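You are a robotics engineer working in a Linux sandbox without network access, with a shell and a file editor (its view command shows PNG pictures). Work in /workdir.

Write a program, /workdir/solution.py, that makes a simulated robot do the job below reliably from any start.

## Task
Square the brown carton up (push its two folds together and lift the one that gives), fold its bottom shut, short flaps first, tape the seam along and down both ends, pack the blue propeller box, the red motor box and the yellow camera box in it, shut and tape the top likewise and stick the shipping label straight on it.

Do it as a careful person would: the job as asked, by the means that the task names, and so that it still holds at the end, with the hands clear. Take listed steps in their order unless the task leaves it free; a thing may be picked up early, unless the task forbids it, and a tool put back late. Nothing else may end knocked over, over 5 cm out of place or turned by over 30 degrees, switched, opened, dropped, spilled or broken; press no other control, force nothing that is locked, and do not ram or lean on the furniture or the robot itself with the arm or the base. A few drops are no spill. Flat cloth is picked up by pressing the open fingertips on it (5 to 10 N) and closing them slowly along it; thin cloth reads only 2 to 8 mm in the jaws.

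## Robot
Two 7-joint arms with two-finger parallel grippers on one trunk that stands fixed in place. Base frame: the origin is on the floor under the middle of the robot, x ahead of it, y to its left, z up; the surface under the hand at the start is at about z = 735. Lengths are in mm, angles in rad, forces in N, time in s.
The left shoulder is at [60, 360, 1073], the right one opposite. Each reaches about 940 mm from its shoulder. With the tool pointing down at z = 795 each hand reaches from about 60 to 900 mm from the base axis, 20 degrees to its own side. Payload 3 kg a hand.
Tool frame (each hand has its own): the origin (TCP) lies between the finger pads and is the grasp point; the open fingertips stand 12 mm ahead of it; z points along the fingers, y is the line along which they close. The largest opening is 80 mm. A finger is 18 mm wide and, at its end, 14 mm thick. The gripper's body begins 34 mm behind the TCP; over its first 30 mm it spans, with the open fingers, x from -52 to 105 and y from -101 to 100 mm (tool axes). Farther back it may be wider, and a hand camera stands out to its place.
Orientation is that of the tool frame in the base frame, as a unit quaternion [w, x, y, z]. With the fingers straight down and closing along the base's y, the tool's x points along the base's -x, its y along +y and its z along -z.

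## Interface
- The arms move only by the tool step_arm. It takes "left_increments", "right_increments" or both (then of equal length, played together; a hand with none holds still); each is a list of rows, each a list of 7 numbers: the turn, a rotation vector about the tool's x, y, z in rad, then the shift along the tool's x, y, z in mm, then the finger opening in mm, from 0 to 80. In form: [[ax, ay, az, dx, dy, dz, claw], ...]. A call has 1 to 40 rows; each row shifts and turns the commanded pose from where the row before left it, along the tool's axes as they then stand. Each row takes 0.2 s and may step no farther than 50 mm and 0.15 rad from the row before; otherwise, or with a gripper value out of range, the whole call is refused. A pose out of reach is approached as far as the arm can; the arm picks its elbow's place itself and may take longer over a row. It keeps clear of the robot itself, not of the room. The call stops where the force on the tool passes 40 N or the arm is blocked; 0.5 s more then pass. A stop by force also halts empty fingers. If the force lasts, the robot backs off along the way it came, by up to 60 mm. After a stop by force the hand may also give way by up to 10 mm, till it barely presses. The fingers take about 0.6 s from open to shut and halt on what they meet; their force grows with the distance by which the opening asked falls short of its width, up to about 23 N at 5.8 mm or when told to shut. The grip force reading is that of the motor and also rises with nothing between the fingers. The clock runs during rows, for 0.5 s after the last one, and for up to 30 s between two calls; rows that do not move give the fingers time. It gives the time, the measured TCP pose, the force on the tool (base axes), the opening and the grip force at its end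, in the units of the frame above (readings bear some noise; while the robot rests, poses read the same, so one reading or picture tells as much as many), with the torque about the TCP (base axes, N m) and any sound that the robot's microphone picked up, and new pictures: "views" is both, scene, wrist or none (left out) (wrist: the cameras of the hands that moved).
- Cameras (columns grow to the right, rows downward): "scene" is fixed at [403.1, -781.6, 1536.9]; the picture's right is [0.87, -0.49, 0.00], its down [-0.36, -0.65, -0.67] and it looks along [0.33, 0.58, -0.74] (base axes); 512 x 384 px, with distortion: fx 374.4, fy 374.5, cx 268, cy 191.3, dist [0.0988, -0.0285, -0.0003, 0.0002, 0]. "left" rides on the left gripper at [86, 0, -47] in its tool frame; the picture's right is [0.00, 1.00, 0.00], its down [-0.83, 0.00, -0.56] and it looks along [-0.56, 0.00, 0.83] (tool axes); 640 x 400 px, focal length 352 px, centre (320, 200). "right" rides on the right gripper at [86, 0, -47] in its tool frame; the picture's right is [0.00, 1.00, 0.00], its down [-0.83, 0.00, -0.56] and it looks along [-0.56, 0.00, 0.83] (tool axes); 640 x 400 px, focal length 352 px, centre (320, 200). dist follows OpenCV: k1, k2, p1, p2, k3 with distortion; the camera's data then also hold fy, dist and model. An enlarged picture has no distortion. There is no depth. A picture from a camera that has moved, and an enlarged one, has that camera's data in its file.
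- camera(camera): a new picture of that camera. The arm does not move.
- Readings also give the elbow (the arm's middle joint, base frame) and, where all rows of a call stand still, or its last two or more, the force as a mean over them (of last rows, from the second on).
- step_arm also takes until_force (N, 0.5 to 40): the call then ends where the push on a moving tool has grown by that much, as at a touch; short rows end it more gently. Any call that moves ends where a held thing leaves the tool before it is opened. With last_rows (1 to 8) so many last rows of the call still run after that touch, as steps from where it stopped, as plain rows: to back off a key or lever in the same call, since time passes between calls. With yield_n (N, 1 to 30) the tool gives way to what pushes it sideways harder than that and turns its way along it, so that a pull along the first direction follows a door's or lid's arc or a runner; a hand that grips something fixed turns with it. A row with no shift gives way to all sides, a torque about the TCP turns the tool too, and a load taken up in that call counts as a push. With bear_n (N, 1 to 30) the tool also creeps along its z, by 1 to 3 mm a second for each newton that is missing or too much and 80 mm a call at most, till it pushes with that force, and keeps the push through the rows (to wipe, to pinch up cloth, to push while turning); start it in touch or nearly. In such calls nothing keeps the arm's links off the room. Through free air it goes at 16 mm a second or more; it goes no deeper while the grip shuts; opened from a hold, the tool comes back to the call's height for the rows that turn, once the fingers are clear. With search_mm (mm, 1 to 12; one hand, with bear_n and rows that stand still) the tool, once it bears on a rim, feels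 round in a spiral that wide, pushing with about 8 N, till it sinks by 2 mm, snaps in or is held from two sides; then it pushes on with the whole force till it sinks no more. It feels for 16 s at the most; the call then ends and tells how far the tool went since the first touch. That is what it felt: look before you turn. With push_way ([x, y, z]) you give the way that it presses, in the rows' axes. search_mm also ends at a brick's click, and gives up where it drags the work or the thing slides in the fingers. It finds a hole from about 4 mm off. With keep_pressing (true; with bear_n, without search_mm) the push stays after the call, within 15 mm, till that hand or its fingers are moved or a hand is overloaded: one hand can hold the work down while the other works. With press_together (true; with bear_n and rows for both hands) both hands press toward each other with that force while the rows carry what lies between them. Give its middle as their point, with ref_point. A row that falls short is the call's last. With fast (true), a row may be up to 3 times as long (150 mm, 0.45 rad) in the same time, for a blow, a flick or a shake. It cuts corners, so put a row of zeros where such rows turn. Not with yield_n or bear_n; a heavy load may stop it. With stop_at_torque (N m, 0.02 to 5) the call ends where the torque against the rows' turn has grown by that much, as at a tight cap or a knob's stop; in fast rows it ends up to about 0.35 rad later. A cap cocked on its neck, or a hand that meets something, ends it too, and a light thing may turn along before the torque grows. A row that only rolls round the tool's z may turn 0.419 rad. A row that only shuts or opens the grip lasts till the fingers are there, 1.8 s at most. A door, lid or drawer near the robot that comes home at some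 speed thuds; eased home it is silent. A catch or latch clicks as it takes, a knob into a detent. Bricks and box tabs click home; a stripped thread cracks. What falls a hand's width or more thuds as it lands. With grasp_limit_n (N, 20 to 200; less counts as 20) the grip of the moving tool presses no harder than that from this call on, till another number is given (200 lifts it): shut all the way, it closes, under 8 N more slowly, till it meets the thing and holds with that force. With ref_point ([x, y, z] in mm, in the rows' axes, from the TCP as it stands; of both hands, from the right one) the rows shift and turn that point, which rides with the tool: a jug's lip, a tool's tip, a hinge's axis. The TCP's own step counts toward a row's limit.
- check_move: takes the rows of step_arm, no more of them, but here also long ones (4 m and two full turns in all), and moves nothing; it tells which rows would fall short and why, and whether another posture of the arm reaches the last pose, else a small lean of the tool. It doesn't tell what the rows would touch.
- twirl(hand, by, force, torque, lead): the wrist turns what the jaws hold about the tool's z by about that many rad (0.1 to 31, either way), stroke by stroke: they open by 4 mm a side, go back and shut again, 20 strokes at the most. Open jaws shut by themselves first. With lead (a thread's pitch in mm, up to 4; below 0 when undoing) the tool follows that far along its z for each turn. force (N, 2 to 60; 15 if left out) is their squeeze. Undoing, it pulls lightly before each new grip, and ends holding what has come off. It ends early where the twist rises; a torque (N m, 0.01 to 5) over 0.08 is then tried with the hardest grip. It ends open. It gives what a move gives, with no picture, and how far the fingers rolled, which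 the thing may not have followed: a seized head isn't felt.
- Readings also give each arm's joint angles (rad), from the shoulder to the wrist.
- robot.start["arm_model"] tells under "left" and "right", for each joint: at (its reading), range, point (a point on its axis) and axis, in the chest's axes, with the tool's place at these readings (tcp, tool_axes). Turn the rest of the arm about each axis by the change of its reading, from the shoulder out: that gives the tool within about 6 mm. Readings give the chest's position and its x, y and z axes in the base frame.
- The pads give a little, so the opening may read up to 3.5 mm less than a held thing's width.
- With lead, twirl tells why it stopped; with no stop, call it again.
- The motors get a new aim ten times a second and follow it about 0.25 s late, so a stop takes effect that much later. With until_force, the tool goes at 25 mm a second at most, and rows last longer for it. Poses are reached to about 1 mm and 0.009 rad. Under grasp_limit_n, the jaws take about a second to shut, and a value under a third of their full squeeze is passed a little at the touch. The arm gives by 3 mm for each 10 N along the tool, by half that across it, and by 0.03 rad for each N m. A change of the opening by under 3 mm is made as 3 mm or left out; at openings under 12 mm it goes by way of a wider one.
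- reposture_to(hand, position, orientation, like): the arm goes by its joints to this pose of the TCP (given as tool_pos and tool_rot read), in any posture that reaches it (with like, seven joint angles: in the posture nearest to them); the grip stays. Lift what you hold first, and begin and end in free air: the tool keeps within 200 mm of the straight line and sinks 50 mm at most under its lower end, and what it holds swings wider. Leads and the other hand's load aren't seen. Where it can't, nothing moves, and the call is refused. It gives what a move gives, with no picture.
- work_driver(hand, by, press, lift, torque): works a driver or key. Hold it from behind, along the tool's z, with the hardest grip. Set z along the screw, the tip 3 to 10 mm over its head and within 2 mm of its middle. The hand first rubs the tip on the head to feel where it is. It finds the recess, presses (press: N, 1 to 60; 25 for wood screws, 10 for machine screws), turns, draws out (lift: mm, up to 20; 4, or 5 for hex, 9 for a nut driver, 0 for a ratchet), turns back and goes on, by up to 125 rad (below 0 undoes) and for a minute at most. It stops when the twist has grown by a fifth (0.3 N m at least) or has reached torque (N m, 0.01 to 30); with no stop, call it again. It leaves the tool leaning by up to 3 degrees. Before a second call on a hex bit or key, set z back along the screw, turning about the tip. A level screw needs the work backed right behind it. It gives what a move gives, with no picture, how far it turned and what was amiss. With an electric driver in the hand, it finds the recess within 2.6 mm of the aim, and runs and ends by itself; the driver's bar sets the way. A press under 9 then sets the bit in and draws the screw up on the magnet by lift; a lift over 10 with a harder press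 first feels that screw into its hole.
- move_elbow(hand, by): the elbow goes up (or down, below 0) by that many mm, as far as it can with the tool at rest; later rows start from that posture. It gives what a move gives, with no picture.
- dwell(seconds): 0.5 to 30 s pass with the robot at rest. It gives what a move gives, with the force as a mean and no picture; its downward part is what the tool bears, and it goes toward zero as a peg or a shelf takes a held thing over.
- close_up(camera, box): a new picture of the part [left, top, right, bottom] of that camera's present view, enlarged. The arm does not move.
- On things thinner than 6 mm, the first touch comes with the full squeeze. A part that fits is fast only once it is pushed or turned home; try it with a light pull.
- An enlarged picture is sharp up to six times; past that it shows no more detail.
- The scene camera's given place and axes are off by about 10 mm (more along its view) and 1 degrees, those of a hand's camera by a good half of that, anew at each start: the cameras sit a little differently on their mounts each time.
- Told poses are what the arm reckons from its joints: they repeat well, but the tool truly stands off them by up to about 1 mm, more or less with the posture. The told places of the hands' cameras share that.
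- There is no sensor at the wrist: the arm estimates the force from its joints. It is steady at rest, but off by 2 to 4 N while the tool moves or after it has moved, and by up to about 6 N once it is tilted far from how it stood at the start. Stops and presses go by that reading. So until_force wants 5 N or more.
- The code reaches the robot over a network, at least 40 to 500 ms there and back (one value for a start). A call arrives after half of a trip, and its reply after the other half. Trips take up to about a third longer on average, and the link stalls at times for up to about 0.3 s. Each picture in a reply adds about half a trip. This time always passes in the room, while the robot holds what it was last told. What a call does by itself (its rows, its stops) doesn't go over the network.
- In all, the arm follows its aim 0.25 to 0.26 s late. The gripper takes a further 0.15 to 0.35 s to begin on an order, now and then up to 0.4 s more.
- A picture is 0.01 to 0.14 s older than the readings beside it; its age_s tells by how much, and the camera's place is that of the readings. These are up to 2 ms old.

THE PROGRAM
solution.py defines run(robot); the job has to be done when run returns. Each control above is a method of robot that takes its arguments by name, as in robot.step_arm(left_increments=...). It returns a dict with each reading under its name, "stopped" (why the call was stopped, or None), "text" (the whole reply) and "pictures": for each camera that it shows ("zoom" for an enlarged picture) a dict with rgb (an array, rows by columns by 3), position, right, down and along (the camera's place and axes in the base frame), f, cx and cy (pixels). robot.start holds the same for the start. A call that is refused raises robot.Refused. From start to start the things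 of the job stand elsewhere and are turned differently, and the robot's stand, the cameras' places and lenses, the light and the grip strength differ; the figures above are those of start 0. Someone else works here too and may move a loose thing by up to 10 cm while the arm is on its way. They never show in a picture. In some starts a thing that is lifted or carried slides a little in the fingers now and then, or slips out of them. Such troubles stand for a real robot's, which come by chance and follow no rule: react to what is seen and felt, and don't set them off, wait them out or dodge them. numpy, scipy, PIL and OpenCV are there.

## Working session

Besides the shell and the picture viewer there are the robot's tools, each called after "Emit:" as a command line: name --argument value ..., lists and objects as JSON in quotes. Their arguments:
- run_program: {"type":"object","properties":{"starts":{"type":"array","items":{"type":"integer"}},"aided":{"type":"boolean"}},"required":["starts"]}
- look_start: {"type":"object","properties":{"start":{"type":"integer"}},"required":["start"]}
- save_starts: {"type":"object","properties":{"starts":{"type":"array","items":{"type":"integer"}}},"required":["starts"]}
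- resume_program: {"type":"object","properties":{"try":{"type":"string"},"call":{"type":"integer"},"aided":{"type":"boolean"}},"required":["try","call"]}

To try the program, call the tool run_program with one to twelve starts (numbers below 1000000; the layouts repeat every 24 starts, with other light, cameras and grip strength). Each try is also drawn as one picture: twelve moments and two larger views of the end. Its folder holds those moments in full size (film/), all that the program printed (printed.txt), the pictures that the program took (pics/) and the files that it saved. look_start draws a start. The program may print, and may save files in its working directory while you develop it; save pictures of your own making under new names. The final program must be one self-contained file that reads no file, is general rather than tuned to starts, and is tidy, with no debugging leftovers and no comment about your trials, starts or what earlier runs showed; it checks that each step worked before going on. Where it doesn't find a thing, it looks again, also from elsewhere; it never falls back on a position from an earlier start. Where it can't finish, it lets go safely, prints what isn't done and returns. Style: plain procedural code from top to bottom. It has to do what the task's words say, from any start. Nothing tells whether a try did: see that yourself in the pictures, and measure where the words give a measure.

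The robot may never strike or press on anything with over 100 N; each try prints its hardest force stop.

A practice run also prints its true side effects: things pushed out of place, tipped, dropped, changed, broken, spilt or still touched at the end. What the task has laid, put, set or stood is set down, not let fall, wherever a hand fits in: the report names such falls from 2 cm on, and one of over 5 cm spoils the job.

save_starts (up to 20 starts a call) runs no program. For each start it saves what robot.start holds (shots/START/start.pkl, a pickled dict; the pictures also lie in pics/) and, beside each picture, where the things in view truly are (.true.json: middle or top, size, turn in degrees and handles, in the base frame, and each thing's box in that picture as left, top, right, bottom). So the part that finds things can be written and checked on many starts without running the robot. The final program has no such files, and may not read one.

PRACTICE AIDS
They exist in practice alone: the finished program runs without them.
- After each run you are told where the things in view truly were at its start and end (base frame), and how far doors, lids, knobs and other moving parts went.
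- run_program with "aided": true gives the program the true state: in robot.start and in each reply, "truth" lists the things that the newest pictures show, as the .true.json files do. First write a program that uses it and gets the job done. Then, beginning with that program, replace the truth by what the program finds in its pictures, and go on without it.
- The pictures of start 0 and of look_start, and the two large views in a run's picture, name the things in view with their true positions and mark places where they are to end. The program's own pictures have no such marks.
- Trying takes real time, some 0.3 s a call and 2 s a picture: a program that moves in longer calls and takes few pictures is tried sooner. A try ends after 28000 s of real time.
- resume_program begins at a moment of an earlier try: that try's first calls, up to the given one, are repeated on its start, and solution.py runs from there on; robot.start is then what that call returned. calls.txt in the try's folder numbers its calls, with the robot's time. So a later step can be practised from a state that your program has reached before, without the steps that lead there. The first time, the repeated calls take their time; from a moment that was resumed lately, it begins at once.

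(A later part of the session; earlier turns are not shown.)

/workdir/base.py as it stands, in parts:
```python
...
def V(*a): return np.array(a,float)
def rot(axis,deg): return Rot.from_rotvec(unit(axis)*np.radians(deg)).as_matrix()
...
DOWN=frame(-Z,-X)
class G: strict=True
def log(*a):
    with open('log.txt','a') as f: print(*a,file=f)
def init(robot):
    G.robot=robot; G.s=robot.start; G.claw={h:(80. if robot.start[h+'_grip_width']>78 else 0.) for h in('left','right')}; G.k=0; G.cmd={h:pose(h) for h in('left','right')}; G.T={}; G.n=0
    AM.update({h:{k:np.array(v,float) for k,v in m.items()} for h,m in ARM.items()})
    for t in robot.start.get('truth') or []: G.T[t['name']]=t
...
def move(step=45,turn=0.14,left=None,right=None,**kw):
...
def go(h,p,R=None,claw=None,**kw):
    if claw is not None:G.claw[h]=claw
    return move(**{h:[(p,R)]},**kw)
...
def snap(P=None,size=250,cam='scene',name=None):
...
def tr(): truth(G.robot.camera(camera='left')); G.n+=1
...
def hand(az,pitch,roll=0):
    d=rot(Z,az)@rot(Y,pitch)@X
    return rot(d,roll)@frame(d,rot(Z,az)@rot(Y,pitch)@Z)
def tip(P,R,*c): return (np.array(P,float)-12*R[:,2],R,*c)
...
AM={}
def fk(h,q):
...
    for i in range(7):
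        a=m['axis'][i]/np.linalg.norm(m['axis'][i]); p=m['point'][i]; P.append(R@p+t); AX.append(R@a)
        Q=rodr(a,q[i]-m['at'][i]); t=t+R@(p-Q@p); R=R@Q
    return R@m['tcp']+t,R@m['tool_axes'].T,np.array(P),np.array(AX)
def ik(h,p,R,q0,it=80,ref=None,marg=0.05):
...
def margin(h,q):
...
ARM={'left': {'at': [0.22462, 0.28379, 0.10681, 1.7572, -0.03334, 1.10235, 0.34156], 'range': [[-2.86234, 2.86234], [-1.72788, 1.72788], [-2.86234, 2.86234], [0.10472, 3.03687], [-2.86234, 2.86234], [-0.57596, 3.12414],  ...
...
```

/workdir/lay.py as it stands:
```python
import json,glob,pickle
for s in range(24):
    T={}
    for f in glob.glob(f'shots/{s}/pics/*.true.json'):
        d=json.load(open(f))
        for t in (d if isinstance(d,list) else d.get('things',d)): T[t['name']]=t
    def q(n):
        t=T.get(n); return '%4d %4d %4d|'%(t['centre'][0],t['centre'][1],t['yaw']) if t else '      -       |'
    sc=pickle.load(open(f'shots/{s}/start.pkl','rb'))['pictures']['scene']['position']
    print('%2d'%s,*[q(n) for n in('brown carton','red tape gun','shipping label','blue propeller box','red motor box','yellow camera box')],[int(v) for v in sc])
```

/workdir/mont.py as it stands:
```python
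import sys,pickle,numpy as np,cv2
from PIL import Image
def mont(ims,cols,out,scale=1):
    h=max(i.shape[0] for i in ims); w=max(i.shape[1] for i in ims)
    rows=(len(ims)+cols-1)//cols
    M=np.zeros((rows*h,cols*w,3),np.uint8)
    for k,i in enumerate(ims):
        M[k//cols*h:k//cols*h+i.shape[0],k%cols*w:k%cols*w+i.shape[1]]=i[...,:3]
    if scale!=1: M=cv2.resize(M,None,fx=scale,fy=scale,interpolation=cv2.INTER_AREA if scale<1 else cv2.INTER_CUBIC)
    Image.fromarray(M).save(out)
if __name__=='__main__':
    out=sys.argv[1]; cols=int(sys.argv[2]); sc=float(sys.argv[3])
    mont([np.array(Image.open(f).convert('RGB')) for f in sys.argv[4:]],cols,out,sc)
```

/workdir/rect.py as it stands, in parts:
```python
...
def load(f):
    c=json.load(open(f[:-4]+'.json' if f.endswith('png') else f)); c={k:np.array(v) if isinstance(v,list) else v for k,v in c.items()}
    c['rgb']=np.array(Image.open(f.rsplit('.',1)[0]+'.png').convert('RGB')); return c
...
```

View /workdir/v/a.png

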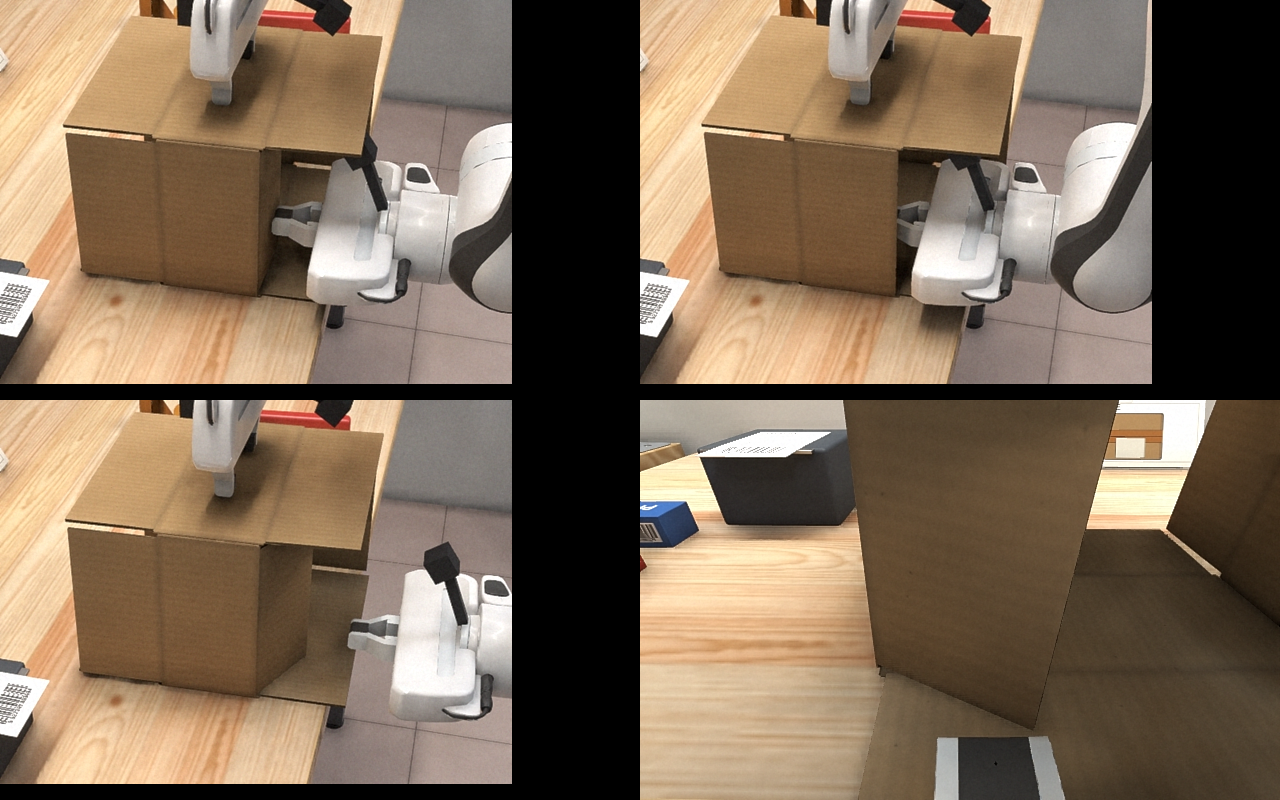

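```bash
cd /workdir
cat >> base.py <<'E'
def follow(h,q0,ws,n=8):
    q=np.array(q0,float); p0,R0,_,_=fk(h,q); mm=9; me=0
    for w in ws:
        p1,R1=np.array(w[0],float),w[1]; rv=Rot.from_matrix(R0.T@R1).as_rotvec()
        for k in range(1,n+1):
            q,e=ik(h,p0+(p1-p0)*k/n,R0@Rot.from_rotvec(rv*k/n).as_matrix(),q,it=30,marg=0.02); mm=min(mm,margin(h,q)); me=max(me,e)
        p0,R0=p1,R1
    return np.round(q,2),round(float(mm),2),round(float(me),3)
def off():
    AM.update({h:{k:np.array(v,float) for k,v in m.items()} for h,m in ARM.items()})
E
cat > t.py <<'E'
from base import *
off()
for roll in (90,-90):
    R=hand(0,0,roll); print(np.round(R[:,0]))
    ws=[(V(480,-80,910),hand(0,0)),(V(480,-80,910),R),(V(520,-80,910),R),(V(520,-80,960),R),(V(580,-80,1020),rot(Y,45)@R),(V(720,-80,1020),rot(Y,90)@R)]
    for k in (3,5,6): print(follow('left',[.967,.766,.059,2.211,-2.098,1.524,-.161],ws[:k]))
E
python3 t.py; grep -n "" runs/022_start8/calls.txt | sed -n 104,110p
```

```text
[ 0. -1.  0.]
(array([ 1.05,  0.55, -0.04,  2.13, -2.07,  1.32, -1.96]), 0.77, 0.001)
(array([ 0.75,  0.29, -0.  ,  1.97, -1.15,  0.56, -3.05]), 0.6, 0.001)
(array([ 0.31,  1.29,  1.33,  0.47, -1.23,  1.71, -3.63]), 0.02, 0.313)
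[0. 1. 0.]
(array([ 0.83,  0.56,  0.19,  2.14, -2.14,  1.41,  1.14]), 0.73, 0.001)
(array([ 0.52,  0.3 ,  0.25,  1.96, -1.22,  0.61,  0.12]), 0.73, 0.001)
(array([ 0.51,  1.11,  0.29,  0.46, -0.26,  1.58, -0.93]), 0.36, 0.007)
104:104 91.0 s camera
105:105 91.1 s camera
106:106 91.2 s close_up
107:107 94.8 s step_arm
108:108 94.9 s camera
109:109 95.9 s step_arm
110:110 95.9 s camera
```

```bash
cd /workdir; cat base.py; cat last.sh; ls runs
```

```text
import numpy as np, cv2, json
from scipy.spatial.transform import Rotation as Rot
from PIL import Image
np.set_printoptions(suppress=True,precision=2,linewidth=200)
X,Y,Z=np.eye(3)
def quat2R(q): return Rot.from_quat([q[1],q[2],q[3],q[0]]).as_matrix()
def R2quat(R):
    q=Rot.from_matrix(R).as_quat(); return [float(q[3]),float(q[0]),float(q[1]),float(q[2])]
def unit(v):
    v=np.array(v,float); return v/np.linalg.norm(v)
def V(*a): return np.array(a,float)
def rot(axis,deg): return Rot.from_rotvec(unit(axis)*np.radians(deg)).as_matrix()
def frame(z,x):
    z=unit(z); x=np.array(x,float); x=unit(x-z*(x@z)); return np.column_stack([x,np.cross(z,x),z])
DOWN=frame(-Z,-X)
class G: strict=True
def log(*a):
    with open('log.txt','a') as f: print(*a,file=f)
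def init(robot):
    G.robot=robot; G.s=robot.start; G.claw={h:(80. if robot.start[h+'_grip_width']>78 else 0.) for h in('left','right')}; G.k=0; G.cmd={h:pose(h) for h in('left','right')}; G.T={}; G.n=0
    AM.update({h:{k:np.array(v,float) for k,v in m.items()} for h,m in ARM.items()})
    for t in robot.start.get('truth') or []: G.T[t['name']]=t
def pose(h): return np.array(G.s[h+'_tool_pos'],float),quat2R(G.s[h+'_tool_rot'])
def nrows(p0,R0,p1,R1,step,turn):
    return int(max(1,np.ceil(np.linalg.norm(p1-p0)/step),np.ceil(Rot.from_matrix(R0.T@R1).magnitude()/turn)))
def rows_to(p0,R0,p1,R1,claw,n):
    rv=Rot.from_matrix(R0.T@R1).as_rotvec(); rows=[];R=R0
    for i in range(n):
        d=R.T@((p1-p0)/n); rows.append([*(rv/n),*d,claw]); R=R@Rot.from_rotvec(rv/n).as_matrix()
    return [[float(v) for v in r] for r in rows]
def move(step=45,turn=0.14,left=None,right=None,**kw):
    paths={h:p for h,p in(('left',left),('right',right)) if p is not None}
    cur={h:G.cmd[h] for h in paths}; rows={h:[] for h in paths}
    for i in range(max(len(p) for p in paths.values())):
        tg={}
        for h,p in paths.items():
            w=p[min(i,len(p)-1)]; tg[h]=(np.array(w[0],float),w[1] if len(w)>1 and w[1] is not None else cur[h][1])
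            if len(w)>2: G.claw[h]=w[2]
        n=max(nrows(*cur[h],*tg[h],step,turn) for h in paths)
        for h in paths: rows[h]+=rows_to(*cur[h],*tg[h],G.claw[h],n); cur[h]=tg[h]
    N=len(next(iter(rows.values())))
    for i in range(0,N,40):
        G.s=G.robot.step_arm(**{h+'_increments':r[i:i+40] for h,r in rows.items()},**kw); G.n+=1
        if G.s['stopped']: break
    for h in paths:
        p1,R1=pose(h); G.cmd[h]=pose(h) if G.s['stopped'] or 'short' in G.s['text'] else cur[h]
        log('#%d'%G.n,h[0],I(cur[h][0]),'e',I(p1-cur[h][0]),'F',I(G.s[h+'_contact_force']),'g%.0f'%G.s[h+'_grip_width'],(G.s['stopped'] or '')[:70].replace('the force on the tool',''))
    if 'short' in G.s['text']:
        log([l for l in G.s['text'].split('\n') if 'short' in l],[G.s[h+'_joint angles'] for h in paths]); snap(); raise SystemExit
    if G.s['stopped'] and 'until_force' not in kw and G.strict: snap(); raise SystemExit
    return G.s
def go(h,p,R=None,claw=None,**kw):
    if claw is not None:G.claw[h]=claw
    return move(**{h:[(p,R)]},**kw)
def grip(h,w,n=1,**kw):
    G.claw[h]=w; G.s=G.robot.step_arm(**{h+'_increments':[[0,0,0,0,0,0,w]]*n},**kw); G.n+=1
    log('#%d'%G.n,h,'grip',G.s[h+'_grip_width'],G.s[h+'_grip_force'],G.s[h+'_contact_force'],G.s[h+'_torque'])
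def dwell(t):
    G.s=G.robot.dwell(seconds=t); G.n+=1
def repost(h,p,R,**kw):
    G.s=G.robot.reposture_to(hand=h,position=[float(v) for v in p],orientation=R2quat(R),**kw); G.n+=1; G.cmd[h]=pose(h); log('#%d'%G.n,h,'repost',G.s[h+'_joint angles'],G.s['stopped'])
def campose(target,dirn,dist,up):
    a=unit(dirn); up=np.array(up,float); d=-unit(up-a*(up@a)); r=np.cross(d,a)
    Cw=np.column_stack([r,d,a]); Ct=np.column_stack([[0,1,0],[-0.827,0,-0.5623],[-0.5623,0,0.827]])
    R=Rot.from_matrix(Cw@np.linalg.inv(Ct)).as_matrix()
    return np.array(target)-a*dist-R@np.array([86,0,-47.]),R
def look(h,*a): return go(h,*campose(*a))
def save(name,pic): Image.fromarray(pic['rgb']).save(name+'.png')
def proj(pic,P):
    d=np.array(P)-pic['position']; z=d@pic['along']
    return V(pic['cx']+pic['f']*(d@pic['right'])/z,pic['cy']+pic['f']*(d@pic['down'])/z),z
def truth(r):
    for t in r.get('truth') or []: G.T[t['name']]=t
    S={t['name'].replace('brown carton','').strip():t for t in r.get('truth') or []}
    s=' '.join('%s=%.0f'%(''.join(w[0] for w in n.split()[:-1])+n.split()[-1][0].upper(),t['now']) for n,t in sorted(S.items()) if 'now' in t and abs(t['now'])>1.5 and n not in('back wall','right wall'))
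    c=S.get('')
    log('    T',I([*c['centre'],c['yaw'],c['tilt']]) if c else '',s)
def snap(P=None,size=250,cam='scene',name=None):
    G.k+=1; name=name or 's%02d'%G.k
    if P is None:
        r=G.robot.camera(camera=cam); pic=r['pictures'][cam]
    else:
        pic=G.robot.start['pictures']['scene'] if cam=='scene' and 'scene' in G.robot.start.get('pictures',{}) else None
        if pic is None: pic=G.robot.camera(camera=cam)['pictures'][cam]; G.n+=1
        (u,v),z=proj(pic,P); hh=size*pic['f']/z; H,W=pic['rgb'].shape[:2]
        r=G.robot.close_up(camera=cam,box=[int(max(0,u-hh*W/H)),int(max(0,v-hh)),int(min(W,u+hh*W/H)),int(min(H,v+hh))]); pic=r['pictures']['zoom']
    G.n+=1; save(name,pic); log('   snap',name); truth(r); return pic

def tr(): truth(G.robot.camera(camera='left')); G.n+=1
def thing(n):
    t=G.T.get(n); log('    ',n,t and {k:v for k,v in t.items() if k not in('name','box')}); return t
GR=V(-40,-17,0)
def gun(P,T,tau,N=Z):
    a=np.radians(tau); u=-N*np.cos(a)-T*np.sin(a); w=-T*np.cos(a)+N*np.sin(a); s=np.cross(u,w)
    return np.array(P)+(GR[0]-141.5)*u+(GR[1]+50.5)*w, frame(-s,-u)
def said():
    t=[l for l in G.s['text'].split('\n') if not l.startswith(('left','right','time','chest','stop'))]
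    if t: log('   said',t)
def hand(az,pitch,roll=0):
    d=rot(Z,az)@rot(Y,pitch)@X
    return rot(d,roll)@frame(d,rot(Z,az)@rot(Y,pitch)@Z)
def tip(P,R,*c): return (np.array(P,float)-12*R[:,2],R,*c)
def sync():
    for h in G.cmd: G.cmd[h]=pose(h)
def squeeze(c,Rc,th,pre,half=122,t=48,w=60):
    o={}
    for h,s in(('left',1),('right',-1)):
        R=Rc@rot(Y,th)@rot(X,-s*t)@frame(-Z,s*Y); o[h]=(np.array(c)+Rc@V(0,s*(half-pre),0)-R@V(-9,0,12),R,w)
    return o
def both(*ws,**kw): return move(left=[w['left'] for w in ws],right=[w['right'] for w in ws],**kw)

def I(v): return '('+','.join('%d'%round(float(x)) for x in v)+')'
import pickle,numpy as np
from scipy.spatial.transform import Rotation as Rot
CH=np.array([0,0,1073.])
def rodr(a,t):
    K=np.array([[0,-a[2],a[1]],[a[2],0,-a[0]],[-a[1],a[0],0]]); return np.eye(3)+np.sin(t)*K+(1-np.cos(t))*K@K
AM={}
def fk(h,q):
    m=AM[h]; R=np.eye(3); t=CH.copy(); P=[];AX=[]
    for i in range(7):
        a=m['axis'][i]/np.linalg.norm(m['axis'][i]); p=m['point'][i]; P.append(R@p+t); AX.append(R@a)
        Q=rodr(a,q[i]-m['at'][i]); t=t+R@(p-Q@p); R=R@Q
    return R@m['tcp']+t,R@m['tool_axes'].T,np.array(P),np.array(AX)
def ik(h,p,R,q0,it=80,ref=None,marg=0.05):
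    q=np.array(q0,float); lo,hi=AM[h]['range'].T; lo=lo+marg; hi=hi-marg
    for k in range(it):
        t,Rr,P,AX=fk(h,q); e=np.r_[(p-t)/300,Rot.from_matrix(R@Rr.T).as_rotvec()]
        J=np.vstack([np.cross(AX,t-P).T/300,AX.T]); Ji=J.T@np.linalg.inv(J@J.T+2e-3*np.eye(6))
        d=Ji@e
        if ref is not None and k<it-15: d+=(np.eye(7)-Ji@J)@(ref-q)*.2
        elif np.linalg.norm(e)<1e-3: break
        d*=min(1,.4/np.abs(d).max()); q=np.clip(q+d,lo,hi)
    return q,np.linalg.norm(e)
def margin(h,q):
    lo,hi=AM[h]['range'].T; return np.minimum(q-lo,hi-q).min()
def sols(h,p,R,n=30,seed=0):
    r=np.random.default_rng(seed); lo,hi=AM[h]['range'].T; out=[]; ref=np.array([0,0,0,1.9,0,1.2,-.7])
    for i in range(n):
        q,e=ik(h,np.array(p,float),R,r.uniform(lo,hi)*[.5,.5,.5,1,1,1,1],ref=ref)
        if e<3e-3 and all(np.abs(q-o).max()>.4 for o in out): out.append(q)
    return out
ARM={'left': {'at': [0.22462, 0.28379, 0.10681, 1.7572, -0.03334, 1.10235, 0.34156], 'range': [[-2.86234, 2.86234], [-1.72788, 1.72788], [-2.86234, 2.86234], [0.10472, 3.03687], [-2.86234, 2.86234], [-0.57596, 3.12414], [-3.64774, 2.07694]], 'point': [[60.0, 360.0, 0.0], [60.0, 360.0, 0.0], [146.2, 340.3, 303.4], [221.1, 314.2, 280.4], [579.8, 189.3, 180.6], [579.8, 189.3, 180.6], [662.7, 159.7, 73.6]], 'axis': [[0.0, 0.0, -1.0], [0.2227, 0.9749, 0.0], [-0.2729, 0.0624, -0.96], [0.3213, 0.9465, -0.0299], [-0.8405, 0.2995, 0.4515], [0.3356, 0.942, -0.0001], [0.0, 0.0001, 1.0]], 'slides': [False, False, False, False, False, False, False], 'tcp': [662.7, 159.7, -26.4], 'tool_axes': [[-1.0, 0.0007, 0.0], [0.0007, 1.0, -0.0001], [0.0, -0.0001, -1.0]]}, 'right': {'at': [0.09634, -0.08919, 0.05131, 2.23629, 0.00559, 0.99431, 0.14434], 'range': [[-2.86234, 2.86234], [-1.72788, 1.72788], [-2.86234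, 2.86234], [0.10472, 3.03687], [-2.86234, 2.86234], [-0.57596, 3.12414], [-3.64774, 2.07694]], 'point': [[60.0, -360.0, 0.0], [60.0, -360.0, 0.0], [32.0, -362.7, 314.7], [113.2, -350.6, 322.1], [476.3, -297.3, 182.0], [476.3, -297.3, 182.0], [563.4, -284.6, 75.0]], 'axis': [[0.0, 0.0, 1.0], [-0.0962, 0.9954, 0.0], [-0.0887, -0.0086, 0.996], [-0.147, 0.9891, -0.0046], [0.8297, 0.1208, -0.545], [-0.144, 0.9896, 0.0001], [0.0001, 0.0001, -1.0]], 'slides': [False, False, False, False, False, False, False], 'tcp': [563.4, -284.6, -25.0], 'tool_axes': [[-1.0, -0.0001, -0.0001], [-0.0001, 1.0, 0.0001], [0.0001, 0.0001, -1.0]]}}
def post(h,p,R,q0):
    q,e=ik(h,np.array(p,float),R,q0,marg=.2); log('   like',np.round(q,2),round(e,3)); repost(h,p,R,like=[float(v) for v in q])
def follow(h,q0,ws,n=8):
    q=np.array(q0,float); p0,R0,_,_=fk(h,q); mm=9; me=0
    for w in ws:
        p1,R1=np.array(w[0],float),w[1]; rv=Rot.from_matrix(R0.T@R1).as_rotvec()
        for k in range(1,n+1):
            q,e=ik(h,p0+(p1-p0)*k/n,R0@Rot.from_rotvec(rv*k/n).as_matrix(),q,it=30,marg=0.02); mm=min(mm,margin(h,q)); me=max(me,e)
        p0,R0=p1,R1
    return np.round(q,2),round(float(mm),2),round(float(me),3)
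def off():
    AM.update({h:{k:np.array(v,float) for k,v in m.items()} for h,m in ARM.items()})
#!/bin/bash
# last.sh cols scale glob
R=$(ls -d runs/*/ | tail -1); echo $R; cut -c1-${W:-190} $R/log.txt | tail -${N:-60}; tail -5 $R/printed.txt | cut -c1-300
python3 mont.py v/a.png ${1:-3} ${2:-0.8} $(ls $R/${3:-s[0-9]*}.png); date
002_start1
004_start8
005_start8
006_start8
007_start8
008_start8
009_start8
010_start8
011_start8
012_start8
013_start8
014_start8
015_start8
016_start8
017_start8
018_start8
019_start8
020_start8
021_start8
022_start8
```

```bash
cd /workdir; cat solution.py | sed -n '/^def run/,$p'; tail -30 runs/022*/calls.txt; ls runs/022*; nproc; free -g
```

```text
def run(robot):
    init(robot); G.claw={'left':0,'right':80}
    move(left=[(V(470,150,950),frame(-Z,-Y))],right=[(V(629,-150,960),DOWN),(V(629,-96,935),)]); sync()
    post('left',V(450,0,850),hand(0,0),[.9,.8,0,2.1,-2.3,1.4,-.2])
    go('right',V(629,-96,915),DOWN,step=3)
    go('right',V(629,-77,915),step=4); tr()
    c=G.T['brown carton']; Rc=rot(Z,c['yaw']+90); O=V(*c['centre'][:2],792); R=Rc@hand(0,0)
    go('left',V(450,0,792),R)
    def P(phi,s=1,r=55):
        f=np.radians(phi); return tip(O+Rc@(V(-47,s*118,0)+r*V(-np.cos(f),-s*np.sin(f),0)+(2+14*abs(np.cos(f)))*V(-np.sin(f),s*np.cos(f),0)),R)
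    def back(w,d): return (w[0]-Rc@V(d,0,0),w[1])
    for top in (90,135):
        move(left=[back(P(40),60),P(35)],step=15); tr()
        for phi in range(45,top+1,15):
            move(left=[P(phi)],step=8); tr()
        snap([600,-80,800],200)
        move(left=[back(P(top),40),back(P(top),110)],step=8); tr(); log(G.s['left_joint angles'])
    for k in range(3):
        p,R=G.cmd['right']; go('right',p+V(0,-2,5),step=3); tr()
    snap([600,-80,800],200); snap(cam='left')
88 81.1 s camera
89 82.9 s step_arm
90 82.9 s camera
91 84.0 s step_arm
92 84.0 s camera
93 85.2 s step_arm
94 85.3 s camera
95 86.5 s step_arm
96 86.5 s camera
97 87.8 s step_arm
98 87.8 s camera
99 88.8 s step_arm
100 88.9 s camera
101 89.9 s step_arm
102 90.0 s camera
103 91.0 s step_arm
104 91.0 s camera
105 91.1 s camera
106 91.2 s close_up
107 94.8 s step_arm
108 94.9 s camera
109 95.9 s step_arm
110 95.9 s camera
111 96.9 s step_arm
112 97.0 s camera
113 98.0 s step_arm
114 98.1 s camera
115 98.2 s camera
116 98.3 s close_up
117 98.5 s camera
calls.txt
film
film.png
log.txt
pics
printed.txt
s01.png
s02.png
s03.png
s04.png
solution.py
2
               total        used        free      shared  buff/cache   available
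Mem:               3           0           3           0           0           3
Swap:              0           0           0
```

View /workdir/start0/pics/000_scene.png

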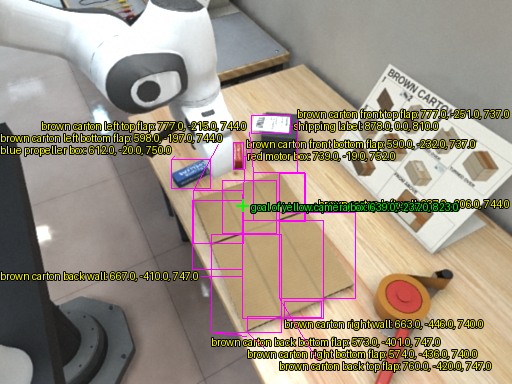

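View /workdir/runs/022_start8/film.png

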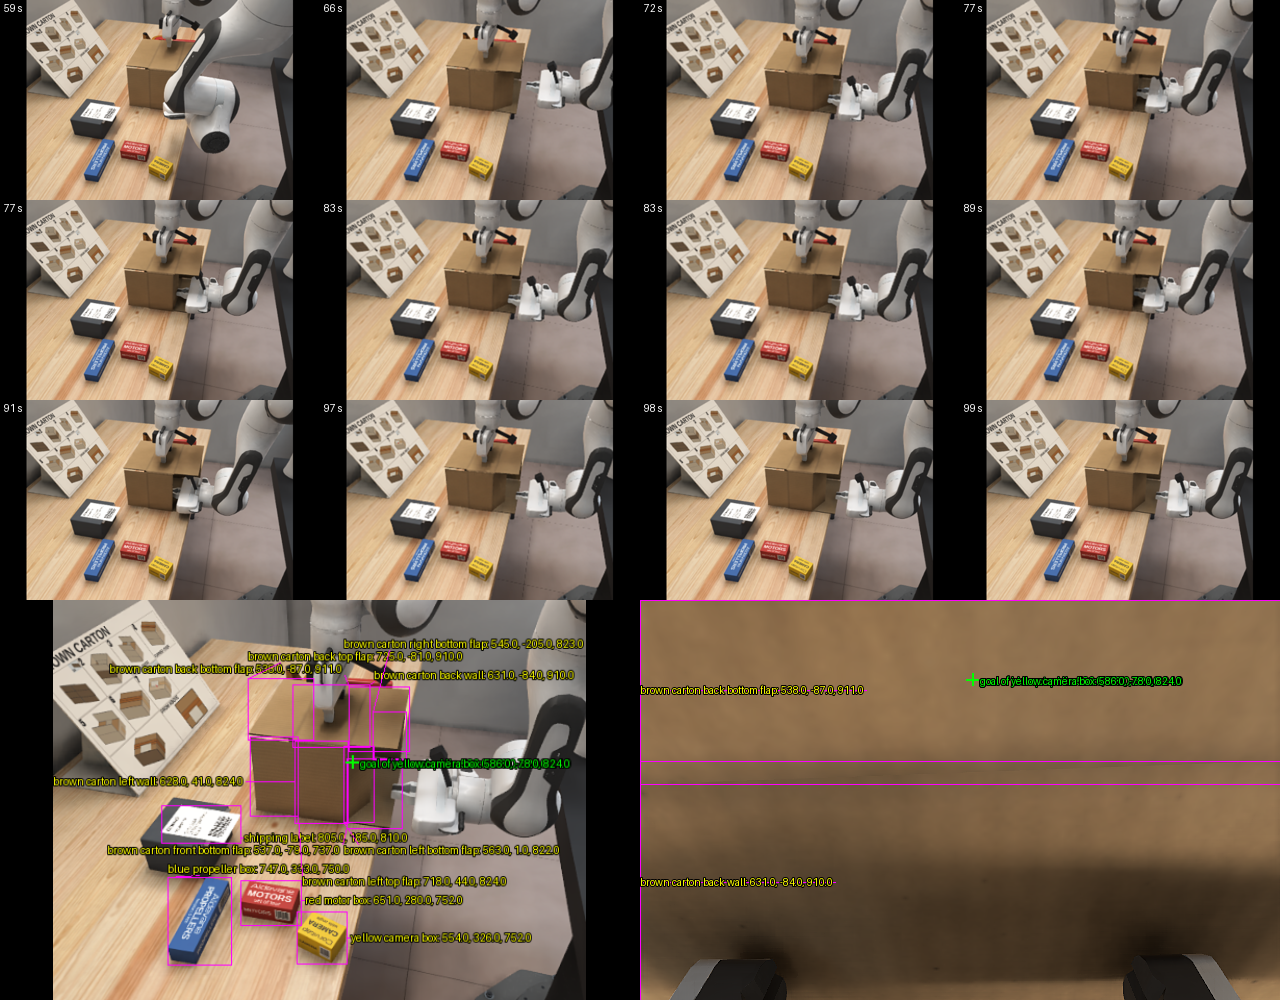

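```bash
cd /workdir; python3 lay.py; python3 -c "
import json
d=json.load(open('shots/8/pics/000_scene.true.json')) if 0 else None
import glob; f=glob.glob('shots/8/**/*scene*.true.json',recursive=True)[0]
d=json.load(open(f))
for t in (d if isinstance(d,list) else d.get('things',d)): print(t)
"
```

```text
 0  684 -241  -96|       -       |  878    0 -126|  612  -20 -173|  739  -19 -115|  750  112 -165| [403, -781, 1536]
 1  757 -221  -87|       -       |  793  194 -119|  660  210  -57|  752   32  -54|  621   -5  -22| [355, -838, 1898]
 2  644  -67 -102|       -       |  827  158  -86|  605  216 -162|  745  240   98|  720  127 -100| [215, -747, 1843]
 3  714 -214  -76|       -       |  905   75  -80|  715  295  -14|  731   94  -92|  832  205  123| [-183, -1063, 1963]
 4  668  -87  -97|       -       |  889  118  -64|  633  307   -3|  739  189   23|  583  119   40| [527, 591, 1567]
 5  770 -228  -95|       -       |  846   39 -103|  734    2  -73|  630  151 -101|  588   17   58| [503, -774, 1529]
 6  662 -179  -77|  703 -563    7|  797   54  -66|  734  244   18|  624  128   19|  570   34   71| [318, -1049, 1628]
 7  761 -243  -94|       -       |  820   94  -98|  628   91   17|  591  -53  -67|  647  246  -56| [106, -685, 1928]
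 8  705  -70  -90|  719 -488    5|  805  185  -90|  747  333   92|  651  280 -178|  554  326  -17| [428, 784, 1394]
 9  673 -100  -67|       -       |  831   68 -101|  635  159 -178|  725   86 -168|  760  256 -148| [184, 449, 1909]
10  644 -124  -97|  738 -514    6|  790   82  -96|  600  280  -41|  602   73  123|  514   61 -106| [103, 897, 1503]
11  768 -254 -116|       -       |  875  -15 -113|  788  166  133|  738  -37   -7|  629  122   58| [466, -649, 1624]
12       -       |  659 -662   -2|  809  -38  -74|  628  103   33|  564    0    4|  672  -52 -147| [-17, -647, 1494]
13  655 -108  -82|       -       |  839  268 -115|  729  350   99|  688  127 -167|  629  311  160| [486, 757, 1906]
14  670 -109  -82|  816 -506    9|  869  242  -99|  717  350  -14|  773  227 -104|  685   93   79| [448, 856, 1673]
15  755 -220  -90|       -       |  855   35  -90|  728  207   57|  734  -30   20|  643  -22 -180| [537, 402, 1654]
16  706 -152  -94|       -       |  834  176  -93|  648  326  -60|  661  101  -20|  586   23  173| [242, -667, 1405]
17  748 -165  -95|       -       |  857   89  -90|  729  311  167|  659  141  101|  725   28   15| [382, -1179, 2078]
18  624 -235  -91|       -       |  836   65  -76|  755  -64    5|  724  120   85|  632   44   -6| [-82, -863, 1565]
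19  684 -137 -121|       -       |  752  120  -97|  490   69   89|  598  295 -165|  572  103 -160| [339, -770, 1362]
20  589 -142  -81|       -       |  814   70 -107|  582  205  156|  574   67   17|  587  319   66| [338, -625, 1592]
21  655 -220  -90|       -       |  755   35  -90|  566  212 -164|  514   53  -21|  568  -56  165| [214, -693, 1531]
22  705 -220  -90|       -       |  805   35  -90|  623  155  154|  572  -21   67|  694  -42  152| [489, -652, 1650]
23  618 -203  -72|       -       |  824   45  -87|  586  126 -121|  646  248 -165|  632  -15 -123| [550, -737, 1584]
{'name': 'brown carton', 'centre': [705.0, -70.0, 737.0], 'size': [240.0, 101.0, 4.0], 'yaw': -90.0, 'tilt': 0, 'foot_top_z': [735.0, 738.0], 'box': [198, 202, 245, 212]}
{'name': 'blue propeller box', 'centre': [747.0, 333.0, 750.0], 'size': [140.0, 40.0, 30.0], 'yaw': 92.0, 'tilt': 0, 'foot_top_z': [735.0, 765.0], 'box': [110, 266, 171, 350]}
{'name': 'brown carton inside', 'top': [660.0, -70.0, 823.0], 'size': [228.0, 158.0], 'yaw': -90.0}
{'name': 'red motor box', 'centre': [651.0, 280.0, 752.0], 'size': [85.0, 45.0, 35.0], 'yaw': -178.0, 'tilt': 0, 'foot_top_z': [735.0, 770.0], 'box': [180, 269, 238, 312]}
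{'name': 'yellow camera box', 'centre': [554.0, 326.0, 752.0], 'size': [60.0, 45.0, 35.0], 'yaw': -17.0, 'tilt': 0, 'foot_top_z': [735.0, 770.0], 'box': [234, 299, 282, 349]}
{'name': 'shipping label', 'centre': [805.0, 185.0, 810.0], 'size': [76.0, 114.0, 0.0], 'yaw': -90.0, 'tilt': 0, 'foot_top_z': [809.0, 811.0], 'box': [104, 197, 180, 233]}
{'name': 'brown carton back bottom flap', 'centre': [611.0, -240.0, 747.0], 'handles': [[576.0, -279.0, 747.0]], 'moves': 'turns', 'axis': [0.0, -1.0, 0.0], 'pivot': [654.0, -240.0, 747.0], 'now': 0.0, 'shut_open': [90.0, 0.0], 'box': [265, 113, 316, 167]}
{'name': 'brown carton back wall', 'centre': [705.0, -240.0, 747.0], 'moves': 'turns', 'axis': [-1.0, 0.0, 0.0], 'pivot': [705.0, -360.0, 745.0], 'now': 178.0, 'shut_open': [90.0, 0.0], 'box': [221, 108, 285, 162]}
{'name': 'brown carton front bottom flap', 'centre': [611.0, -70.0, 737.0], 'handles': [[576.0, -31.0, 737.0]], 'moves': 'turns', 'axis': [0.0, 1.0, 0.0], 'pivot': [654.0, -70.0, 737.0], 'now': 0.0, 'shut_open': [90.0, 0.0], 'box': [245, 154, 305, 217]}
{'name': 'brown carton left bottom flap', 'centre': [615.0, -35.0, 744.0], 'handles': [[580.0, -62.0, 745.0]], 'moves': 'turns', 'axis': [0.0, -1.0, 0.03], 'pivot': [658.0, -35.0, 744.0], 'now': 0.0, 'shut_open': [90.0, 0.0], 'box': [243, 162, 298, 215]}
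{'name': 'brown carton left wall', 'centre': [705.0, -35.0, 744.0], 'moves': 'turns', 'axis': [-1.0, 0.0, 0.0], 'pivot': [705.0, -120.0, 745.0], 'now': 2.0, 'shut_open': [90.0, 0.0], 'box': [199, 156, 262, 210]}
{'name': 'brown carton back top flap', 'centre': [799.0, -240.0, 747.0], 'handles': [[834.0, -240.0, 747.0]], 'moves': 'turns', 'axis': [0.0, 1.0, 0.0], 'pivot': [756.0, -240.0, 747.0], 'now': 0.0, 'shut_open': [90.0, 0.0], 'box': [187, 104, 248, 155]}
{'name': 'brown carton front top flap', 'centre': [799.0, -70.0, 737.0], 'handles': [[834.0, -70.0, 737.0]], 'moves': 'turns', 'axis': [0.0, -1.0, 0.0], 'pivot': [756.0, -70.0, 737.0], 'now': 0.0, 'shut_open': [90.0, 0.0], 'box': [160, 151, 221, 203]}
{'name': 'brown carton left top flap', 'centre': [795.0, -35.0, 744.0], 'handles': [[830.0, -35.0, 744.0]], 'moves': 'turns', 'axis': [0.0, 1.0, -0.03], 'pivot': [752.0, -35.0, 744.0], 'now': 0.0, 'shut_open': [90.0, 0.0], 'box': [161, 152, 223, 202]}
{'name': 'red tape gun', 'centre': [719.0, -488.0, 764.0], 'size': [307.0, 125.0, 58.0], 'yaw': 5.0, 'tilt': 0, 'foot_top_z': [735.0, 793.0], 'handles': [[627.0, -513.0, 764.0]], 'box': [224, 62, 325, 100]}
```

```bash
cd /workdir; tail -22 runs/022*/log.txt | cut -c1-200; cat base.py > solution.py; cat >> solution.py <<'EOF'
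def run(robot):
    init(robot); G.claw={'left':0,'right':80}; G.cmd['right']=(V(629,-77,915),DOWN)
    Rc=rot(Z,2); O=V(632,-78,792); R=Rc@hand(0,0)
    def P(phi,s=1,r=55):
        f=np.radians(phi); return tip(O+Rc@(V(-47,s*118,0)+r*V(-np.cos(f),-s*np.sin(f),0)+(2+14*abs(np.cos(f)))*V(-np.sin(f),s*np.cos(f),0)),R)
    def back(w,d): return (w[0]-Rc@V(d,0,0),w[1])
    move(left=[(V(460,-11,792),R),back(P(-15,-1),50),P(-15,-1)],step=25); tr(); log(G.s['left_joint angles'])
    move(left=[P(p,-1) for p in range(0,136,15)],step=10); tr()
    move(left=[back(P(135,-1),40),back(P(135,-1),110)],step=12); tr()
    # plunge open
    G.claw['left']=80
    move(left=[tip(O+Rc@V(-130,0,0),R)],step=20); tr()
    for d in (-40,0,20,40,55,70):
        move(left=[tip(O+Rc@V(d,0,0),R)],step=8); tr()
    snap([600,-80,800],200)
    move(left=[tip(O+Rc@V(-150,0,0),R)],step=12); tr()
    go('right',V(629,-80,935),step=4); go('right',V(629,-200,1000)); tr()
    snap([600,-80,800],200); snap(cam='left')
EOF
```

```text
    T (631,-78,737,-88,0) lbF=85 lW=91
#31 l (575,-15,792) e (-2,0,0) F (-4,-4,-1) g0 
    T (632,-78,737,-88,0) lbF=94 lW=91
#33 l (585,-13,792) e (-2,-1,0) F (-4,-5,-2) g0 
    T (632,-78,737,-88,0) lbF=108 lW=91
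#35 l (596,-7,792) e (-2,0,0) F (-4,-5,-3) g0 
    T (632,-78,737,-88,0) lbF=123 lW=91
   snap s02
    T (632,-78,737,-88,0) lbF=123 lW=91
#39 l (486,-11,792) e (-1,1,0) F (2,-3,-2) g0 
    T (632,-78,737,-88,0) lbF=63 lW=90
[0.967, 0.766, 0.059, 2.211, -2.098, 1.524, -0.161]
#41 r (629,-79,920) e (3,0,4) F (1,-1,9) g80 
    T (632,-78,737,-88,0) lbF=63 lW=90
#43 r (629,-81,925) e (0,0,-1) F (1,0,1) g80 
    T (631,-77,737,-88,0) lbF=63 lW=87
#45 r (629,-83,930) e (1,0,-1) F (-1,0,-1) g80 
    T (631,-77,737,-88,0) lbF=63 lW=87
   snap s03
    T (631,-77,737,-88,0) lbF=63 lW=87
   snap s04
    T (631,-77,737,-88,0) lbF=63 lW=87
```

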